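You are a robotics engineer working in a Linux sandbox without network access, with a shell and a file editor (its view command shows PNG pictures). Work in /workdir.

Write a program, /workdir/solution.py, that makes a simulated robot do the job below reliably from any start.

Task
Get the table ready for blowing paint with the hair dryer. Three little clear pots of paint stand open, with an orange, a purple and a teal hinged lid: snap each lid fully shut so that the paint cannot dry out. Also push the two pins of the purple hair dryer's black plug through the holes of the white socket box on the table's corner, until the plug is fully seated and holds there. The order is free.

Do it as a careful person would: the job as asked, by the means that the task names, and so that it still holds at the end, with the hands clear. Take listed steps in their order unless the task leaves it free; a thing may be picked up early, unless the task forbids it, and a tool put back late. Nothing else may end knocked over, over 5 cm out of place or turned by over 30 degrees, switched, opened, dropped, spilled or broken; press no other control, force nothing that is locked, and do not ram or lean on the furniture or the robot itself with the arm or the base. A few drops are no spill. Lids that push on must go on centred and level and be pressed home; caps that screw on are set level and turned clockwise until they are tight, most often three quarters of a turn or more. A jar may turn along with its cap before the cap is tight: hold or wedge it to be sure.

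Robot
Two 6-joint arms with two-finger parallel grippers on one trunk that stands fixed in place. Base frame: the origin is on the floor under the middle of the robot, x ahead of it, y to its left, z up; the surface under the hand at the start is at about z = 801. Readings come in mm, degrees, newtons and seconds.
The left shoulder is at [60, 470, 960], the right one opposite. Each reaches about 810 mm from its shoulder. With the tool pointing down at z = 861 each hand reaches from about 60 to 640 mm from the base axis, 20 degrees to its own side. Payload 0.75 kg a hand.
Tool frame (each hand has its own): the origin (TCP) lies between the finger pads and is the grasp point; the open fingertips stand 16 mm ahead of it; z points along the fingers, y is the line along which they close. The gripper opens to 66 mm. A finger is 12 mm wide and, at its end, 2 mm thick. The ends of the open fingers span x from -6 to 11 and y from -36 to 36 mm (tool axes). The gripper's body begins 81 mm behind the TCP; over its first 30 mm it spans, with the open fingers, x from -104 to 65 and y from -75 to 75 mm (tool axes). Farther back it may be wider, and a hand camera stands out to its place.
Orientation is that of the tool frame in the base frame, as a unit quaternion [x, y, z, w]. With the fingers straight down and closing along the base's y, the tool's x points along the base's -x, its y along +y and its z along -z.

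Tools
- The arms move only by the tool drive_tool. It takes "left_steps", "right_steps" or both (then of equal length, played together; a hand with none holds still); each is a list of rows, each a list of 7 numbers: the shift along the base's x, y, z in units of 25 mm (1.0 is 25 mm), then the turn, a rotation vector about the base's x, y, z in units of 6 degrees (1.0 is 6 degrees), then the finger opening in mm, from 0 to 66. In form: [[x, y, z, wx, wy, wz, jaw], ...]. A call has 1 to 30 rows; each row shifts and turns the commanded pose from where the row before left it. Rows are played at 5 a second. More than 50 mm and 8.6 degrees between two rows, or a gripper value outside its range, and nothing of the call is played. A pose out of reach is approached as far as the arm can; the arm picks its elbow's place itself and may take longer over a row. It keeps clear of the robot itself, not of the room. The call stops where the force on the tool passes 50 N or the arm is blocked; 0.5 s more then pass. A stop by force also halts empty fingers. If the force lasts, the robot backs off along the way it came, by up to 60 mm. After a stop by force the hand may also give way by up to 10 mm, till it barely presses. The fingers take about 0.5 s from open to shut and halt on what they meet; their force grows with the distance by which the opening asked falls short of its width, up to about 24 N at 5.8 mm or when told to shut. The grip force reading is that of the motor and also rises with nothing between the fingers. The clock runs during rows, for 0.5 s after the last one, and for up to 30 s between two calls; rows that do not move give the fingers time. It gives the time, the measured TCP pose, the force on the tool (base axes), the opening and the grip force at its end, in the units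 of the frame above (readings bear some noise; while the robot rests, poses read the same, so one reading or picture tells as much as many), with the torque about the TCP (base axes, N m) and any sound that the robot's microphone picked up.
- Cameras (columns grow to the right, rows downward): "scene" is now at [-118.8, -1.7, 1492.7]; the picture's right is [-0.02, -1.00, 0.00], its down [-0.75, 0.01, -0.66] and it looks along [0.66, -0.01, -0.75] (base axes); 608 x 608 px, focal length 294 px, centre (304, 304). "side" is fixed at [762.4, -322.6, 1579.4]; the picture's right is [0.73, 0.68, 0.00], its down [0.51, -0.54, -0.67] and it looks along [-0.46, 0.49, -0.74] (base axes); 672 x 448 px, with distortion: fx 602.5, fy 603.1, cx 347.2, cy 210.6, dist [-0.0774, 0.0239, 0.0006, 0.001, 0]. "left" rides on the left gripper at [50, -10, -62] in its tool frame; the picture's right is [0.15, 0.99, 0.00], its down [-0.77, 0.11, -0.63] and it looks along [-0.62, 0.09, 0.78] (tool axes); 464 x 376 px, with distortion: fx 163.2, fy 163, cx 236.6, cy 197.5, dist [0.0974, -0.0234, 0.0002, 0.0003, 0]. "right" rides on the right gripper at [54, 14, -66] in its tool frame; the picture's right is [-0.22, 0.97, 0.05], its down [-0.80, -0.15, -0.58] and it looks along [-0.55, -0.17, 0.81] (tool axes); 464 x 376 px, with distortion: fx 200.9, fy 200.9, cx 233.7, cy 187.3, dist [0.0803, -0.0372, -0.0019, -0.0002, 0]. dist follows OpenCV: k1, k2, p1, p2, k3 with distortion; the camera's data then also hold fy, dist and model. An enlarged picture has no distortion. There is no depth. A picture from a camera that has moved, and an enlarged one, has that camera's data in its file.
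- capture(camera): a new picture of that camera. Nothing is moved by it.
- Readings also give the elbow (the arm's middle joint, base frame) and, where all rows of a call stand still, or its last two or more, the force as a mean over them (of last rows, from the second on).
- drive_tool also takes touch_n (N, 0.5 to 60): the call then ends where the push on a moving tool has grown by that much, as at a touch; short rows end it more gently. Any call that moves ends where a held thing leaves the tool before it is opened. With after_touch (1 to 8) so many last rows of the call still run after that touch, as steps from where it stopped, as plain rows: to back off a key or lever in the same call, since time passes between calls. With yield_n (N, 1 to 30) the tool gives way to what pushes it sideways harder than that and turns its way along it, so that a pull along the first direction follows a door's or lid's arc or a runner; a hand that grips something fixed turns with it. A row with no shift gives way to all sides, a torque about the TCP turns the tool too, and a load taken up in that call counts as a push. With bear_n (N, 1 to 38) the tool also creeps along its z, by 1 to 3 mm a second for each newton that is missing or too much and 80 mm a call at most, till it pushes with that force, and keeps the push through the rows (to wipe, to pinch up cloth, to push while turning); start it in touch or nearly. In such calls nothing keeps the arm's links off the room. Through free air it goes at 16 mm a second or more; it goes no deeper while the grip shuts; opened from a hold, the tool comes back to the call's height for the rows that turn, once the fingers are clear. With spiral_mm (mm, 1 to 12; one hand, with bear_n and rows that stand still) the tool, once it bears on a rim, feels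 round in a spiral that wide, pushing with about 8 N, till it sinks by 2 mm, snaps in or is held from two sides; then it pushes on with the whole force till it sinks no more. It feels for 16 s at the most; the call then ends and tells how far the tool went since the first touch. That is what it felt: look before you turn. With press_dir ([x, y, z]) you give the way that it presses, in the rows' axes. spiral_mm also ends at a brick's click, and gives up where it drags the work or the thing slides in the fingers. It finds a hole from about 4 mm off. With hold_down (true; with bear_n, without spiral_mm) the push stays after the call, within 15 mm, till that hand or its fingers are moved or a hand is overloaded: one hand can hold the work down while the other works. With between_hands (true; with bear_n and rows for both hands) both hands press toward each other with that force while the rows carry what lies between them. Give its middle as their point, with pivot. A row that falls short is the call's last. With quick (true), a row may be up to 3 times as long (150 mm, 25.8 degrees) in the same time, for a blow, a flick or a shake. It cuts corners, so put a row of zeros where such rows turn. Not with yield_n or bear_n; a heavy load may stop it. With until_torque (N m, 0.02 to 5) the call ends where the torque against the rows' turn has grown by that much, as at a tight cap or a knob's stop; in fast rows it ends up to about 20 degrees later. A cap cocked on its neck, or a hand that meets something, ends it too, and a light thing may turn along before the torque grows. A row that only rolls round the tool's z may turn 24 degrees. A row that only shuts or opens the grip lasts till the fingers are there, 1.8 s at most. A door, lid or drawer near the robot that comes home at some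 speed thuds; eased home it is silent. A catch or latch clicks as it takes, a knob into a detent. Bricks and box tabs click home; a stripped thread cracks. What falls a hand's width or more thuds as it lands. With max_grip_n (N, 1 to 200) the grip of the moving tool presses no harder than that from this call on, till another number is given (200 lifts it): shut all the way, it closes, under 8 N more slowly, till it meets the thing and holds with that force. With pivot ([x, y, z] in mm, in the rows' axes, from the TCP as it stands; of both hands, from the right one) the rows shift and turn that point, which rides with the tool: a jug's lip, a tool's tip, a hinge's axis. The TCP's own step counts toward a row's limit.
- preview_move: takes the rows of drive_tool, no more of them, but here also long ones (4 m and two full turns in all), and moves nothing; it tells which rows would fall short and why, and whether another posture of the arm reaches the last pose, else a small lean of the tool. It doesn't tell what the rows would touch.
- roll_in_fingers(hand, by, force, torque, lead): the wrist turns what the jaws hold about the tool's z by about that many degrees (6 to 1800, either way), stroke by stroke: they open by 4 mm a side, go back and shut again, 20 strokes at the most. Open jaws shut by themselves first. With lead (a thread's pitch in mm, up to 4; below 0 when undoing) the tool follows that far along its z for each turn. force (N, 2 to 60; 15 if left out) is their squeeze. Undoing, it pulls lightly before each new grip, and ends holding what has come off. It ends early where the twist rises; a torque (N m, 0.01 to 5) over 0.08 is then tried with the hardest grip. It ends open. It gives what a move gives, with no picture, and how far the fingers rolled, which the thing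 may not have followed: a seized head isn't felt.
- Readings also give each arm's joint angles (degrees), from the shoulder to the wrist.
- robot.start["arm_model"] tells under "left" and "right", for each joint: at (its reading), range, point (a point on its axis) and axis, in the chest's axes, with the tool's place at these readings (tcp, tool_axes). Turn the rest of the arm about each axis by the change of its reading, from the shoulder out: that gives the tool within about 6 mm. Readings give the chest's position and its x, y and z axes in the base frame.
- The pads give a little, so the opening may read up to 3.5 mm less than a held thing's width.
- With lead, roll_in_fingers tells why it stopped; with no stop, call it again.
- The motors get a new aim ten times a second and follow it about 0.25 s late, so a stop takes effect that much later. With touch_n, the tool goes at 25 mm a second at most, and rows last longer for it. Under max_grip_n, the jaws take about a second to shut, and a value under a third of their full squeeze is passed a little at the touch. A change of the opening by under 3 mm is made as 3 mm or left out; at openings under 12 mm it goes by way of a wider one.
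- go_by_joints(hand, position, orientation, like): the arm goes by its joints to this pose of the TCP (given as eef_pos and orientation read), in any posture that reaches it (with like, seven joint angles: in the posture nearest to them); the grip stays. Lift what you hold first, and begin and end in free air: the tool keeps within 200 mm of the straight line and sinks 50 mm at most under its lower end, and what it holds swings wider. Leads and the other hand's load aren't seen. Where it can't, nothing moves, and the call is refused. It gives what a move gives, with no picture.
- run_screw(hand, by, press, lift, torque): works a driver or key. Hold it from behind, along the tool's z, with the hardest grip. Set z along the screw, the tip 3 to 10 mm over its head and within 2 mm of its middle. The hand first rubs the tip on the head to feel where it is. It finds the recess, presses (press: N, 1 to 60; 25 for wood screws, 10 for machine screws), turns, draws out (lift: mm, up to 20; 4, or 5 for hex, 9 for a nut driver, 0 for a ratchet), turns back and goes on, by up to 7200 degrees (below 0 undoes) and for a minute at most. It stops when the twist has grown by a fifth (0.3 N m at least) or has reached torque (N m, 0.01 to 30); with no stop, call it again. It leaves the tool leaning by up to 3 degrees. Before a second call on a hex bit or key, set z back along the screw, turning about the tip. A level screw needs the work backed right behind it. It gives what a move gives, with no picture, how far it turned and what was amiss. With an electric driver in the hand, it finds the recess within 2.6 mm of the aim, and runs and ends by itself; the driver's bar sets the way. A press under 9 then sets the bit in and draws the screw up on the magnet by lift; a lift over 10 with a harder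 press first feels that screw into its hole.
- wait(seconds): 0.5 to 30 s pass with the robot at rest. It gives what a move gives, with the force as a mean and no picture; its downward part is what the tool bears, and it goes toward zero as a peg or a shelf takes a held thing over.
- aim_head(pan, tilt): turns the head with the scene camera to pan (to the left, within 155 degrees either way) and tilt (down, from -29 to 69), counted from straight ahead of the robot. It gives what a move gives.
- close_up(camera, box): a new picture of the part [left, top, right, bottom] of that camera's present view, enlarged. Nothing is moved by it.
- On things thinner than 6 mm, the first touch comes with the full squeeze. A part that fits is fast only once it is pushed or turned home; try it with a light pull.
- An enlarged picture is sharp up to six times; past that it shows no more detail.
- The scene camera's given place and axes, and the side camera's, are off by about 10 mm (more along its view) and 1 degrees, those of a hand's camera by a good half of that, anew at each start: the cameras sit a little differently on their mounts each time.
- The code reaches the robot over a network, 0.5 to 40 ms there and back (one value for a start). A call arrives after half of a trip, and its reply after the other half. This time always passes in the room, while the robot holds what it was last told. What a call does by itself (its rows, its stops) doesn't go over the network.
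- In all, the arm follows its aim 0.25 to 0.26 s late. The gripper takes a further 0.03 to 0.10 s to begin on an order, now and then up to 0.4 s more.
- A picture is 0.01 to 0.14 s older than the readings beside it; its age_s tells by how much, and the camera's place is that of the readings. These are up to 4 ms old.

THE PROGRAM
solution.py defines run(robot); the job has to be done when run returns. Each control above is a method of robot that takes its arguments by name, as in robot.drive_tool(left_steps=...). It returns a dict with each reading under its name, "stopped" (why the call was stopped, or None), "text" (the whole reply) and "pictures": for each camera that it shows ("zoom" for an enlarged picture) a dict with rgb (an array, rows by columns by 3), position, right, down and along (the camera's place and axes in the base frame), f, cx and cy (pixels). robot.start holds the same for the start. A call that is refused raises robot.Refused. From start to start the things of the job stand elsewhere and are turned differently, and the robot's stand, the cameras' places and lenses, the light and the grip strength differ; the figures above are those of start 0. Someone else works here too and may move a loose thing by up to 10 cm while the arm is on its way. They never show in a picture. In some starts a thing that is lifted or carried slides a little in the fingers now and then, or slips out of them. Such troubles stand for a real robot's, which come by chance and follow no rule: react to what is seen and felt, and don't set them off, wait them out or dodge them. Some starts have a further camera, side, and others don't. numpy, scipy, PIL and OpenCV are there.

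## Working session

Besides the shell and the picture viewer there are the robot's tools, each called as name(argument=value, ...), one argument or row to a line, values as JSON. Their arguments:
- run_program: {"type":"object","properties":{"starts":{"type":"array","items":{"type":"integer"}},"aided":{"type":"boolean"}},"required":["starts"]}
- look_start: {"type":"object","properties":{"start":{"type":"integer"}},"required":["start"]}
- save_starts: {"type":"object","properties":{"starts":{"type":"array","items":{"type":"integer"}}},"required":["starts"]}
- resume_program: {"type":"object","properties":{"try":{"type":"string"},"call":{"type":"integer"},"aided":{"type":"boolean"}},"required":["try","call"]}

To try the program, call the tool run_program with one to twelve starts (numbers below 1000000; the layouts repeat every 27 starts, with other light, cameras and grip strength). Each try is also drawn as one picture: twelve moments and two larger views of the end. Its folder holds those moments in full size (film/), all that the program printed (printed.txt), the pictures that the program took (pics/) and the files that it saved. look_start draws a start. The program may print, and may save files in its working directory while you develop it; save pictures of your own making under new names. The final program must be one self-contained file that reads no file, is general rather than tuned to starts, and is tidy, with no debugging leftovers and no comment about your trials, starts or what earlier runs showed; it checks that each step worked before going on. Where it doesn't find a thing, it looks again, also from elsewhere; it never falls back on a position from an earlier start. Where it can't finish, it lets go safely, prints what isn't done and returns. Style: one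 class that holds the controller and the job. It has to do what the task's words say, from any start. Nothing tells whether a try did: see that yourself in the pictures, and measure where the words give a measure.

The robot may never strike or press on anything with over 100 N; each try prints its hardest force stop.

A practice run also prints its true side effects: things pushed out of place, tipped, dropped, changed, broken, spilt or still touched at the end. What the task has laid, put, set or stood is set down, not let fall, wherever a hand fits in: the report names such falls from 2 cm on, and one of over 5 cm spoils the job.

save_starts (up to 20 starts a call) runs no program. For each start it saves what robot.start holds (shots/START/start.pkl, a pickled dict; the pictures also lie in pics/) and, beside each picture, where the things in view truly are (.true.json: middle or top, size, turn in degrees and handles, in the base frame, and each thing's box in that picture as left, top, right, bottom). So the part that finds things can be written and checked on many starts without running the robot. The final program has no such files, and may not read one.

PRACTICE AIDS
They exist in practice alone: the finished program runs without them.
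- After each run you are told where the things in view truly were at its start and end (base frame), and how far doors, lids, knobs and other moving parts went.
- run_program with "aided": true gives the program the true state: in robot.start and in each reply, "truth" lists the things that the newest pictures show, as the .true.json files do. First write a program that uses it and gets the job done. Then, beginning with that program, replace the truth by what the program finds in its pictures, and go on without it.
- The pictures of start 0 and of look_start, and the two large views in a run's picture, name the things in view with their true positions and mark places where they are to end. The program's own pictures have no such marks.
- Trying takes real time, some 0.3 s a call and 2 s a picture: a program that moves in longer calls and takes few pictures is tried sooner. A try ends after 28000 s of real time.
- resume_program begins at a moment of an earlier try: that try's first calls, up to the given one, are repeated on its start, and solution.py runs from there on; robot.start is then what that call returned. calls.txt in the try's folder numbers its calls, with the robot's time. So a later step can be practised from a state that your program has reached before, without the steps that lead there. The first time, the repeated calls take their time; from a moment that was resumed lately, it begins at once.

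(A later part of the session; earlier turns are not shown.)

```bash
cd /workdir && ls && wc -l dev/*.py && cat dev/p1_vision.py
```

```text
dev
mk.sh
mont.py
pics
runs
shots
solution.py
start0
summ.py
   17 dev/a1.py
   21 dev/a10.py
   12 dev/a11.py
   23 dev/a12.py
   23 dev/a13.py
   22 dev/a14.py
   36 dev/a2.py
   26 dev/a3.py
   36 dev/a4.py
   16 dev/a5.py
   13 dev/a6.py
   24 dev/a7.py
   17 dev/a8.py
    4 dev/a9.py
   68 dev/base.py
   28 dev/dv.py
   14 dev/e1.py
   35 dev/e2.py
   25 dev/e3.py
    8 dev/ed.py
   13 dev/ld.py
    5 dev/mv.py
  408 dev/p1_vision.py
   97 dev/p2_find.py
  126 dev/p3_arm.py
  512 dev/p4_job.py
   12 dev/rs.py
   63 dev/shim.py
   95 dev/vis.py
   34 dev/x1.py
   41 dev/x2.py
 1874 total
"""Snap the lids of three paint pots shut and push the hair dryer's plug into the table socket.

Lengths are in mm and angles in degrees. A pose is a 4 x 4 matrix in the base frame.

Things are found by fitting the outlines of simple solids to enlarged pictures. The head camera
gives rough places. All fine work is measured with the working hand's own camera, which is first
calibrated on that hand's fingertips, so that the errors of the arm's readings cancel out.
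"""
from contextlib import suppress
from functools import partial
from itertools import product
from types import SimpleNamespace

import cv2
import numpy as np
from numpy.lib.stride_tricks import sliding_window_view
from numpy.linalg import inv, norm
from scipy.ndimage import correlate1d
from scipy.optimize import least_squares
from scipy.spatial import ConvexHull, KDTree
from scipy.spatial.transform import Rotation


# ---------------------------------------------------------------- geometry

def unit(v):
    v = np.asarray(v, float)
    return v / np.maximum(norm(v, axis=-1, keepdims=True), 1e-12)


def shift(x=0.0, y=0.0, z=0.0):
    pose = np.eye(4)
    pose[:3, 3] = x, y, z
    return pose


def turn(x=0.0, y=0.0, z=0.0):
    """The pose that turns by this rotation vector."""
    pose = np.eye(4)
    pose[:3, :3] = cv2.Rodrigues(np.radians([x, y, z]))[0]
    return pose


def placed(pose, point):
    """The same orientation with its origin at the point."""
    return shift(*(point - pose[:3, 3])) @ pose


def nudged(pose, change):
    """The pose shifted by change[:3] and turned in place by change[3:6], in base axes."""
    return placed(turn(*change[3:6]) @ pose, pose[:3, 3] + change[:3])


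def apply(pose, points):
    return np.asarray(points, float) @ pose[:3, :3].T + pose[:3, 3]


def turn_between(start, end):
    return Rotation.from_matrix(end[:3, :3] @ start[:3, :3].T).as_rotvec(degrees=True)


def heading(v):
    return np.degrees(np.arctan2(v[1], v[0]))


def tilt(pose):
    return np.degrees(np.arccos(np.clip(pose[2, 2], -1, 1)))


def levelled(pose):
    return shift(*pose[:3, 3]) @ turn(z=heading(pose[:3, 0]))


def wrap(angle):
    return (angle + 180) % 360 - 180


# ---------------------------------------------------------------- shapes

# How a solid stands out from what is round it: in any way, darker, lighter, or by a dark line.
ANY, DARK, LIGHT, LINE = range(4)


def solid(corners, radius=0.0, look=ANY, opaque=True):
    """A convex solid: the hull of the corners, grown by the radius."""
    corners = np.array(corners, float).reshape(-1, 3)
    faces = np.unique(ConvexHull(corners).equations.round(5), axis=0) if opaque else None
    return SimpleNamespace(corners=corners, radius=radius, look=look, faces=faces)


def block(xs, ys, zs, radius=0.0, **more):
    spans = [(low + radius, high - radius) for low, high in (xs, ys, zs)]
    return solid(list(product(*spans)), radius, **more)


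def ring(radius, x=0.0, z=0.0, count=40):
    a = np.linspace(0, 2 * np.pi, count, endpoint=False)
    return np.stack([x + radius * np.cos(a), radius * np.sin(a), z + 0 * a], 1)


# Socket: origin between the holes, x along them, z up.
SOCKET_HEIGHT = 45
SOCKET_RING = solid(ring(24.8, count=80), look=LINE, opaque=False)
SOCKET_HOLES = [solid(ring(2.6, x), look=DARK, opaque=False) for x in (-9.5, 9.5)]
SOCKET_PLATE = block((-41.6, 41.6), (-41.6, 41.6), (-8, -0.3), 2, look=LIGHT)
SOCKET_BOX = block((-44.4, 44.4), (-44.4, 44.4), (-SOCKET_HEIGHT, -5), 4)

# Plug: origin in the middle of its body, x along the pins' row, z up, the cord towards -y.
PLUG_HALF = np.array([18.0, 20.0, 12.0])
PIN_LENGTH = 19
PLUG_BODY = block(*[(-half, half) for half in PLUG_HALF], 5.3)
PLUG_SLEEVE = solid(apply(shift(z=2.4) @ turn(x=90), [ring(5.5, z=z, count=16) for z in (20, 34.5)]))
PLUG_PINS = [solid([(x, 0, -12), (x, 0, -29)], 2, opaque=False) for x in (-9.5, 9.5)]

# Pot: origin in the middle of its rim, z up, the hinge towards -x. Lid: origin on the hinge.
POT_HEIGHT = 40
HINGE = shift(-26.7, 0, 1)
POT_RIM = solid(ring(23.5), opaque=False)
POT_PAINT = solid([ring(18.5, z=-39), ring(19.6, z=-27.4)])
LID_DISC = solid([ring(24.9, 26.7, -0.2), ring(24.9, 26.7, 2.4)])
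LID_TAB = block((50, 59.8), (-7.5, 7.5), (0.4, 2.4))

# Finger: tool axes, with y counted outwards from its pad.
FINGERTIP = np.array([3.5, 0.0, 16.0])
FINGERS, FINGER_ENDS = (
    {side: solid([(x + dx * back, side * (y + dy * back), 16 - back) for back in (0, length)
                  for x, dx in ((8.4, 0.22), (-1.35, -0.32))
                  for y, dy in ((0.1, 0.085), (1.5, 0.42))], look=DARK) for side in (-1, 1)}
    for length in (62, 24))


def socket_parts(pose):
    return [(part, pose) for part in [SOCKET_PLATE, SOCKET_BOX, SOCKET_RING] + SOCKET_HOLES]


def plug_parts(pose):
    return [(part, pose) for part in [PLUG_BODY, PLUG_SLEEVE] + PLUG_PINS]


def lid_pose(pot, angle):
    return pot @ HINGE @ turn(y=-angle)


def pot_parts(pose, angle):
    lid = lid_pose(pose, angle)
    return [(LID_DISC, lid), (LID_TAB, lid), (POT_PAINT, pose), (POT_RIM, pose)]


def finger_parts(tool, opening, fingers=FINGERS):
    return [(part, tool @ shift(y=side * opening / 2)) for side, part in fingers.items()]


def rim_of(part, eye, spacing):
    """Points along the outline that a solid shows to the eye, and the outline's direction there."""
    rays = part.corners - eye
    ahead = unit(rays.mean(0))
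    across = unit(np.cross(ahead, np.eye(3)[np.argmin(abs(ahead))]))
    flat = rays @ np.stack([across, np.cross(ahead, across)], 1) / (rays @ ahead)[:, None]
    hull = part.corners[cv2.convexHull(flat.astype(np.float32), returnPoints=False).ravel()]
    if part.radius:
        after = unit(np.cross(np.roll(hull, -1, 0) - hull, hull - eye))
        before = np.roll(after, 1, 0)
        bulge = unit(before + after + np.cross(after - before, unit(hull - eye)))
        arcs = unit(np.stack([before, before + bulge, bulge, bulge + after, after], 1))
        hull = (hull[:, None] + part.radius * arcs).reshape(-1, 3)
    sides = np.roll(hull, -1, 0) - hull
    lengths = norm(np.cross(sides, unit(hull - eye)), axis=1)
    ends = np.cumsum(lengths)
    count = max(12, int(ends[-1] / spacing))
    along = (np.arange(count) + 0.5) * ends[-1] / count
    i = np.searchsorted(ends, along)
    return hull[i] + sides[i] * (1 - (ends[i] - along) / lengths[i])[:, None], unit(sides[i])


def hidden_by(part, pose, eye, points, margin=0.0):
    """Tells for each point whether the solid, grown by the margin, lies between it and the eye."""
    back = inv(pose)
    normals, offsets = part.faces[:, :3], part.faces[:, 3] - part.radius - margin
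    start, end = apply(back, eye) @ normals.T + offsets, apply(back, points) @ normals.T + offsets
    crossing = start / np.where(start == end, 1e-9, start - end)
    enter = np.where(start >= end, crossing, 0).max(1).clip(0)
    leave = np.where(start < end, crossing, 1).min(1).clip(None, 1)
    return enter < leave


# ---------------------------------------------------------------- pictures

def camera_pose(picture):
    pose = shift(*picture["position"])
    axes = np.stack([picture[name] for name in ("right", "down", "along")], 1)
    pose[:3, :3] = Rotation.from_matrix(axes).as_matrix()
    return pose


def colour_cast(rgb):
    """The colour that grey things have in this picture."""
    pixels = cv2.blur(rgb, (5, 5))[::4, ::4].reshape(-1, 3).astype(np.float32)
    pixels = pixels[(pixels.min(1) > 15) & (pixels.max(1) < 130)]
    return np.median(pixels / pixels.mean(1, keepdims=True), 0)


def make_view(picture, pose, cast=1.0, blockers=()):
    """An enlarged picture with its camera's pose and the solids that may stand in its way."""
    rgb = picture["rgb"]
    smooth = cv2.GaussianBlur(rgb.astype(np.float32), (0, 0), 1.0)
    soft = np.log(smooth + 25)
    grain = np.median(abs(np.diff(soft[::3], 2, axis=1)))
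    hsv = cv2.cvtColor(smooth / cast / 255, cv2.COLOR_RGB2HSV)
    return SimpleNamespace(rgb=rgb, hsv=hsv, soft=soft, faint=np.hypot(0.015, 4 * grain), f=picture["f"],
                           centre=np.array([picture["cx"], picture["cy"]]) - 0.5,
                           pose=pose, eye=pose[:3, 3], blockers=list(blockers))


def project(view, points):
    local = (np.asarray(points, float) - view.eye) @ view.pose[:3, :3]
    return view.centre + view.f * local[..., :2] / np.maximum(local[..., 2:], 1.0)


def sight(view, pixels):
    """The rays through pixels, one unit deep."""
    flat = (np.asarray(pixels, float) - view.centre) / view.f
    return flat @ view.pose[:3, :2].T + view.pose[:3, 2]


def on_level(view, pixels, z):
    rays = sight(view, pixels)
    return view.eye + rays * (z - view.eye[2]) / rays[..., 2:]


def pixels_per_mm(view, point):
    return view.f / ((point - view.eye) @ view.pose[:3, 2])


def in_frame(view, pixels):
    return ((pixels > 3) & (pixels < np.array(view.rgb.shape[1::-1]) - 4)).all(-1)


def sample(image, pixels):
    grid = pixels.reshape(len(pixels), -1, 2).astype(np.float32)
    values = cv2.remap(image, grid, None, cv2.INTER_LINEAR, borderMode=cv2.BORDER_REPLICATE)
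    return values.reshape(pixels.shape[:-1] + image.shape[2:])


def outline(view, parts, spacing=1.5):
    """The unhidden outline points of placed solids, with their pixels and outward normals."""
    columns = []
    for index, (part, pose) in enumerate(parts):
        local, way = rim_of(part, apply(inv(pose), view.eye), spacing)
        columns.append((local, apply(pose, local), apply(pose, local + 0.1 * way),
                        np.full(len(local), index), np.full(len(local), part.look)))
    local, points, onward, owner, look = map(np.concatenate, zip(*columns))
    shown = np.ones(len(points), bool)
    for index, (part, pose) in enumerate(parts):
        if part.faces is not None:
            shown &= (owner == index) | ~hidden_by(part, pose, view.eye, points, 0.2)
    for part, pose in view.blockers:
        shown &= ~hidden_by(part, pose, view.eye, points, 0.8)
    pixels = project(view, points)
    normals = unit(project(view, onward) - pixels)[:, ::-1] * [1, -1]
    return SimpleNamespace(local=local[shown], pixels=pixels[shown], normals=normals[shown],
                           owner=owner[shown], look=look[shown])


def sharpness_filters(across, along=0):
    """An odd and an even filter that answer to steps and thin lines, but not to smooth shading."""
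    bell = np.exp(-0.5 * (across / 1.9) ** 2 - 0.5 * (along / 3) ** 2)
    odd, even = bell * np.sin(0.9 * across), bell * np.cos(0.9 * across)
    odd -= across * bell * (odd * across).sum() / (bell * across ** 2).sum()
    even -= bell * even.sum() / bell.sum()
    return 6.4 * odd / bell.sum(), 3.1 * even / bell.sum()


def edges_near(view, line, reach):
    """For each outline point, the offsets along its normal of the best edges and their strength."""
    steps = np.arange(-reach - 6, reach + 7.0)
    pixels = line.pixels[:, None] + steps[:, None] * line.normals[:, None]
    sideways = line.normals[:, None, ::-1] * [1, -1]
    colour = np.mean([sample(view.soft, pixels + k * sideways) for k in np.linspace(-4, 4, 6)], 0)
    grey = colour.mean(-1)
    slope = correlate1d(grey, [-0.5, 0, 0.5], 1)
    kernels = sharpness_filters(np.arange(-5, 6.0))
    sharp = np.sqrt(sum(correlate1d(colour, kernel, 1) ** 2 for kernel in kernels).mean(-1))
    response = np.choose(line.look[:, None],
                         [sharp, slope, -slope, correlate1d(grey, [0.5, 0, -1, 0, 0.5], 1)])
    a, b, c = response[:, 5:-7], response[:, 6:-6], response[:, 7:-5]
    peaks = np.where((b > a) & (b >= c) & in_frame(view, pixels[:, 6:-6]), b.clip(0), 0)
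    offsets = steps[6:-6] + (0.5 * (a - c) / np.minimum(a + c - 2 * b, -1e-9)).clip(-1, 1)
    best = np.argsort(-peaks, 1)[:, :5]
    power = np.take_along_axis(peaks, best, 1) ** 2
    return np.take_along_axis(offsets, best, 1), power / (power + view.faint ** 2)


def fit(view, parts_of, guess, spread, extra=(), reach_mm=3.0):
    """Moves a model until its outline lies on the picture's edges.

    parts_of(pose, *extra) gives the model's solids. spread tells how far the guess may be off:
    three shifts, three turns, then the extra values. The score is the share of the unhidden
    outline that lies on an edge.
    """
    def parts_at(change):
        return parts_of(nudged(guess, change), *(np.array(extra) + change[6:]))

    change, prior = np.zeros(len(spread)), np.diag(1 / np.square(spread, dtype=float))
    score, certainty = 0.0, prior
    widest = np.clip(reach_mm * pixels_per_mm(view, guess[:3, 3]), 5, 30)
    for reach in np.geomspace(widest, 3, 4).round():
        line = outline(view, parts_at(change))
        count = in_frame(view, line.pixels).sum()
        if count < 12:
            score = 0.0
            break
        slopes = []
        for step in np.eye(len(change)):
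            poses = np.array([pose for _, pose in parts_at(change + 0.02 * step)])[line.owner]
            moved = np.einsum("nij,nj->ni", poses[:, :3, :3], line.local) + poses[:, :3, 3]
            slopes.append(((project(view, moved) - line.pixels) * line.normals).sum(1) / 0.02)
        slopes = np.stack(slopes, 1)
        offsets, strength = edges_near(view, line, reach)
        step = np.zeros(len(change))
        for width in np.geomspace(reach / 2, max(reach / 6, 1.0), 8):
            misses = offsets - (slopes @ step)[:, None]
            belief = strength * np.exp(-0.5 * (misses / width) ** 2)
            total = belief.sum(1)
            weighted = slopes.T * total / (total + 0.2) / (2 * width) ** 2
            miss = (belief * misses).sum(1) / (total + 1e-12)
            certainty = weighted @ slopes + prior
            step += np.linalg.solve(certainty, weighted @ miss - prior @ (change + step))
        change += step
        score = belief.max(1).sum() / max(count, 0.7 * len(line.pixels), 30)
    return SimpleNamespace(pose=nudged(guess, change), extra=np.array(extra) + change[6:],
                           score=score, doubt=np.sqrt(np.diag(inv(certainty))))


def edge_maps(view, cell):
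    """For 12 directions, how sharp an edge runs through or beside each cell of the picture."""
    xs, ys = np.meshgrid(np.arange(-7, 8), np.arange(-7, 8))
    grey, maps = view.soft.mean(-1), []
    for angle in np.arange(12) * np.pi / 12:
        c, s = np.cos(angle), np.sin(angle)
        kernels = sharpness_filters(xs * c + ys * s, ys * c - xs * s)
        maps.append(sum(cv2.filter2D(grey, -1, kernel) ** 2 for kernel in kernels))
    maps = np.array(maps)
    strongest = maps.max(0) + 1e-12
    maps = (maps / strongest) ** 2 * strongest / (strongest + view.faint ** 2)
    disc = cv2.getStructuringElement(cv2.MORPH_ELLIPSE, (cell | 1, cell | 1))
    return np.array([cv2.GaussianBlur(cv2.dilate(m, disc), (0, 0), 0.5 * cell)[::cell, ::cell]
                     for m in maps.astype(np.float32)])


def inner_pixels(view, parts):
    """Pixels spread over the unhidden inside of the first solid."""
    part, pose = parts[0]
    middle = part.corners.mean(0)
    rim = rim_of(part, apply(inv(pose), view.eye), 8.0)[0] - middle
    points = apply(pose, middle + np.concatenate([0.45 * rim[::2], 0.8 * rim]))
    for blocker, place in view.blockers:
        points = points[~hidden_by(blocker, place, view.eye, points, 0.8)]
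    return project(view, points)


def search(view, parts_of, material, guesses, radius, keep):
    """Slides each guess, a pose and its extra values, across the picture by up to the radius.

    Returns the moved guesses with most edges under their outline and most material inside.
    """
    scale = np.median([pixels_per_mm(view, guess[0][:3, 3]) for guess in guesses])
    cell = max(2, round(1.3 * scale))
    span = int(radius * scale / cell) + 1
    size = 2 * span + 1
    maps = np.concatenate([edge_maps(view, cell), material[None, ::cell, ::cell]])
    windows = sliding_window_view(np.pad(maps, ((0, 0), (size, size), (size, size))),
                                  (size, size), (1, 2))

    def total(layer, pixels):
        cells = np.round(pixels / cell).astype(int) + size - span
        cells = cells.clip(0, np.array(windows.shape[2:0:-1]) - 1)
        return windows[layer, cells[:, 1], cells[:, 0]].sum(0)

    ranked = []
    for pose, *extra in guesses:
        parts = parts_of(pose, *extra)
        line, inside = outline(view, parts, 3.0), inner_pixels(view, parts)
        if len(line.pixels) < 12 or len(inside) < 5:
            continue
        ways = np.round(heading(line.normals.T) / 15).astype(int) % 12
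        votes = total(ways, line.pixels) / (len(ways) + 8) * total(12, inside) / len(inside)
        row, column = np.unravel_index(votes.argmax(), votes.shape)
        pixel = project(view, pose[:3, 3]) + cell * (np.array([column, row]) - span)
        point = view.eye + sight(view, pixel) * view.f / pixels_per_mm(view, pose[:3, 3])
        ranked.append((votes.max(), (placed(pose, point), *extra)))
    ranked.sort(key=lambda entry: -entry[0])
    return [guess for _, guess in ranked[:keep]]


def locate(view, parts_of, material, guesses, radius, spread, keep=12):
    """Searches round the guesses, fits the likeliest ones and returns the best fit."""
    fits = []
    for pose, *extra in search(view, parts_of, material, guesses, radius, keep):
        found = fit(view, parts_of, pose, spread, extra)
        inside = inner_pixels(view, parts_of(found.pose, *found.extra))
        if len(inside) >= 5:
            found.score *= (sample(material, inside) * in_frame(view, inside)).mean()
            fits.append(found)
    return best_of(fits)


def best_of(fits):
    return max(fits, key=lambda found: found.score, default=SimpleNamespace(score=0.0, pose=np.eye(4)))
```

```bash
cd /workdir && cat dev/p2_find.py dev/p3_arm.py
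```

```text
# ---------------------------------------------------------------- finding things

LID_HUES = {"orange": (16, 48), "teal": (163, 205), "purple": (252, 320)}


def ramp(value, zero, one):
    return np.clip((value - zero) / (one - zero), 0, 1).astype(np.float32)


def coloured(view, hues=(0, 360)):
    """For each pixel, how surely it has a clear colour within these hues."""
    hue, saturation, value = cv2.split(view.hsv)
    half = (hues[1] - hues[0]) / 2
    return (ramp(abs(wrap(hue - hues[0] - half)), half + 8, half) * ramp(saturation, 0.12, 0.22)
            * ramp(saturation * value, 0.02, 0.045))


def white(view):
    _, saturation, value = cv2.split(view.hsv)
    return ramp(saturation, 0.3, 0.2) * ramp(value / np.percentile(value, 99.5), 0.35, 0.6)


def plain_grey(view):
    """For each pixel, how surely it lies on a smooth surface that has no colour and is not white."""
    _, saturation, value = cv2.split(view.hsv)
    grey = view.soft.mean(-1)
    detail = cv2.GaussianBlur(abs(grey - cv2.GaussianBlur(grey, (0, 0), 2.0)), (0, 0), 2.0)
    return (ramp(saturation * value / (value + 0.1), 0.25, 0.15) * ramp(detail, 0.08, 0.03)
            * ramp(value, 1.1, 0.7))


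def blobs(view, mask, z):
    """The patches of a mask, each with its points on the level z and its area in mm^2."""
    count, labels = cv2.connectedComponents(mask.astype(np.uint8))
    rows, columns = np.nonzero(labels)
    points, owner = on_level(view, np.stack([columns, rows], 1), z), labels[rows, columns]
    patches = []
    for label in range(1, count):
        own = points[owner == label]
        middle = own.mean(0)
        patches.append(SimpleNamespace(points=own, middle=middle,
                                       area=len(own) / pixels_per_mm(view, middle) ** 2))
    return patches


def upright(points, yaws):
    return [shift(*point) @ turn(z=yaw) for point in points for yaw in yaws]


def along_sight(view, point, steps):
    """The point, moved away from the camera by each of the steps."""
    return [point + step * unit(point - view.eye) for step in steps]


def poses_near(view, pose, radius):
    """The pose, a little nearer and farther and a little turned."""
    steps = np.linspace(-0.6, 0.6, 5 if radius > 20 else 3) * radius
    return [placed(turn(z=yaw) @ pose, point)
            for point in along_sight(view, pose[:3, 3], steps) for yaw in (-6, 0, 6)]


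def find_fingers(view, opening):
    """Fits the fingertips in a view whose pose is given in tool axes."""
    value = view.hsv[..., 2]
    dark = ramp(value / np.percentile(value, 90), 0.9, 0.6)
    guesses = [(shift(*point),) for point in along_sight(view, np.zeros(3), range(-15, 16, 3))]
    return locate(view, lambda tool: finger_parts(tool, opening, FINGER_ENDS), dark, guesses, 18,
                  [6, 6, 6, 0.5, 0.5, 0.5], keep=4)


def holes_shown(view, socket):
    """For each of the socket's holes, how much darker it is than the plate all round it."""
    def grey(radius, x):
        return sample(view.soft, project(view, apply(socket, ring(radius, x)))).mean(-1)

    return [np.percentile(grey(4.8, x), 10) - np.median(grey(1.2, x)) for x in (-9.5, 9.5)]


def find_socket(view, poses, radius, lean):
    spread = [10, 10, 10, lean, lean, 8]
    found = locate(view, socket_parts, white(view), [(pose,) for pose in poses], radius, spread)
    crosswise = found.pose @ turn(z=90)
    if min(holes_shown(view, crosswise)) > max(0.15, *holes_shown(view, found.pose)):
        found.pose = fit(view, socket_parts, crosswise, spread).pose
    return found


def find_pot(view, colour, guesses, radius, lean):
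    return locate(view, pot_parts, coloured(view, LID_HUES[colour]), guesses, radius,
                  [10, 10, 10, lean, lean, 10, 10], keep=16)


def find_plug(view, poses, radius, keep=16):
    return locate(view, plug_parts, plain_grey(view), [(pose,) for pose in poses], radius,
                  [8, 8, 8, 5, 5, 10], keep)


# ---------------------------------------------------------------- arms

HANDS = ("left", "right")
DOWN = turn(y=180)
OPEN = 66

# Joints: waist, shoulder, elbow, forearm roll, wrist pitch, wrist roll.
JOINT_LOW = np.array([-170, -30, 28, -150, 12, -173])
JOINT_HIGH = np.array([170, 79, 160, 150, 123, 173])
JOINT_PLAY = np.array([0.25, 1.1, 0.5, 0.05, 0.3, 0.25])    # the lead that friction asks for
JOINT_GIVE = np.array([1.0, 0.25, 0.25, 3.0, 1.4, 3.0])     # the lead for each N m
JOINT_DOUBT = np.array([1.0, 1.0, 1.5, 2.5, 3.0, 3.0])      # how far a reading may be off
SHOULDER_ONLY = np.eye(6)[1]

# Points on the underside of the gripper's body and of its camera.
BODY_POINTS = np.array([*product(np.linspace(-104, 65, 9), np.linspace(-75, 75, 9), [-81]),
                        *product([40, 65], [-25, 0, 25], [-54])])


def describe_arm(start, hand):
    model = start["arm_model"][hand]
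    shoulder, elbow, wrist = np.array(model["point"])[[1, 3, 5]]
    return SimpleNamespace(
        shoulder=start["chest position"] + shoulder @ start["chest axes"],
        links=norm(np.diff([shoulder, elbow, wrist, model["tcp"]], axis=0), axis=1),
        play=JOINT_PLAY,        # for each joint: the lead of its aim at which it begins to move,
        slack=np.zeros(6),      # how much of that is taken up, from -1 to 1,
        strain=np.zeros(6),     # the further lead with which it pushes on something,
        offsets=np.zeros(6),    # and its true angle less its reading
        jaw=OPEN, sightings=[])


def forward(arm, q):
    upper, fore, hand = arm.links
    return (shift(*arm.shoulder) @ turn(z=q[0]) @ turn(y=q[1]) @ shift(z=upper) @ turn(y=q[2])
            @ shift(z=fore) @ turn(z=q[3]) @ turn(y=q[4]) @ turn(z=q[5]) @ shift(z=hand))


def inverse(arm, tool):
    upper, fore, hand = arm.links
    wrist = apply(tool, [0, 0, -hand]) - arm.shoulder
    bend = np.arccos(np.clip((wrist @ wrist - upper ** 2 - fore ** 2) / (2 * upper * fore), -1, 1))
    lean = (np.arctan2(norm(wrist[:2]), wrist[2])
            - np.arctan2(fore * np.sin(bend), upper + fore * np.cos(bend)))
    waist, lean, bend = heading(wrist), np.degrees(lean), np.degrees(bend)
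    rest = inv(turn(z=waist) @ turn(y=lean + bend)) @ tool
    return np.array([waist, lean, bend,
                     heading(rest[:2, 2]), tilt(rest), heading(rest[2, :2] * [-1, 1])])


def overreach(arm, tool):
    """By how many degrees the joints would have to leave their ranges for this pose."""
    joints = inverse(arm, tool) - arm.offsets
    return abs(joints - joints.clip(JOINT_LOW, JOINT_HIGH)).sum()


def tip_at(point, orientation):
    """The pose of the tool whose shut fingertips are at the point."""
    return placed(orientation, point) @ shift(*-FINGERTIP)


def eased(arm, tool):
    """The pose, leaning outwards about the fingertips as far as the arm needs to reach it."""
    tip = apply(tool, FINGERTIP)
    axis = unit(np.cross(tip - arm.shoulder, [0, 0, 1]))
    for lean in range(0, 60, 2):
        leaning = tip_at(tip, turn(*lean * axis) @ tool)
        _, shoulder, elbow, _, pitch, _ = inverse(arm, leaning) - arm.offsets
        if shoulder <= JOINT_HIGH[1] and elbow >= JOINT_LOW[2] and pitch <= JOINT_HIGH[4]:
            break
    return leaning


def straight_path(arm, start, end, step):
    """Joint angles, row by row, that take the tool along a straight line."""
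    first, last = forward(arm, start)[:3, 3], forward(arm, end)[:3, 3]
    count = int(max(norm(last - first) / step, abs(end - start).max() / 6)) + 1
    return [inverse(arm, placed(forward(arm, joints), point)) for joints, point
            in zip(np.linspace(start, end, count + 1)[1:], np.linspace(first, last, count + 1)[1:])]


def lead_for_push(arm, joints, newtons):
    """How far each joint's aim must lead it for the fingertips to push straight down."""
    heights = np.array([apply(forward(arm, joints + arm.offsets + step), FINGERTIP)[2]
                        for step in np.eye(7, 6)])
    return JOINT_GIVE * newtons * np.degrees(heights[6] - heights[:6]) / 1000


def rows_between(start, end, jaw):
    move, twist = end[:3, 3] - start[:3, 3], turn_between(start, end)
    count = int(max(norm(move) / 49, norm(twist) / 8.4)) + 1
    return [[*(move / 25 / count).tolist(), *(twist / 6 / count).tolist(), float(jaw)]] * count


def still_rows(jaw, count):
    return [[0.0] * 6 + [float(jaw)]] * count


def finger_points(tool, opening):
    return np.concatenate([apply(pose, np.linspace(part.corners[:4], part.corners[4:], 10))
                           for part, pose in finger_parts(tool, opening)]).reshape(-1, 3)


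def gap(points, parts):
    """About how far the nearest of the points is from the placed solids."""
    return min(((apply(inv(pose), points) @ part.faces[:, :3].T + part.faces[:, 3]).max(1).min()
                - part.radius for part, pose in parts if part.faces is not None), default=np.inf)


def fit_offsets(arm):
    """The joints' errors that best let things at rest stand level and look still from all sides."""
    def misfit(offsets):
        stays = {}
        for stay, joints, seen, doubt in arm.sightings[-12:]:
            stays.setdefault(stay, []).append((forward(arm, joints + offsets) @ seen, doubt))
        misses = [offsets / JOINT_DOUBT]
        for poses, doubts in (zip(*entries) for entries in stays.values()):
            level = turn(z=heading(poses[0][:3, 0]))
            values = np.array([[*pose[:3, 3], *turn_between(level, pose)] for pose in poses])
            mean = np.average(values, 0, np.power(doubts, -2)) * [1, 1, 1, 0, 0, 1]
            misses.append(((values - mean) / doubts).ravel())
        return np.concatenate(misses)

    return least_squares(misfit, arm.offsets, loss="soft_l1", f_scale=2).x
```

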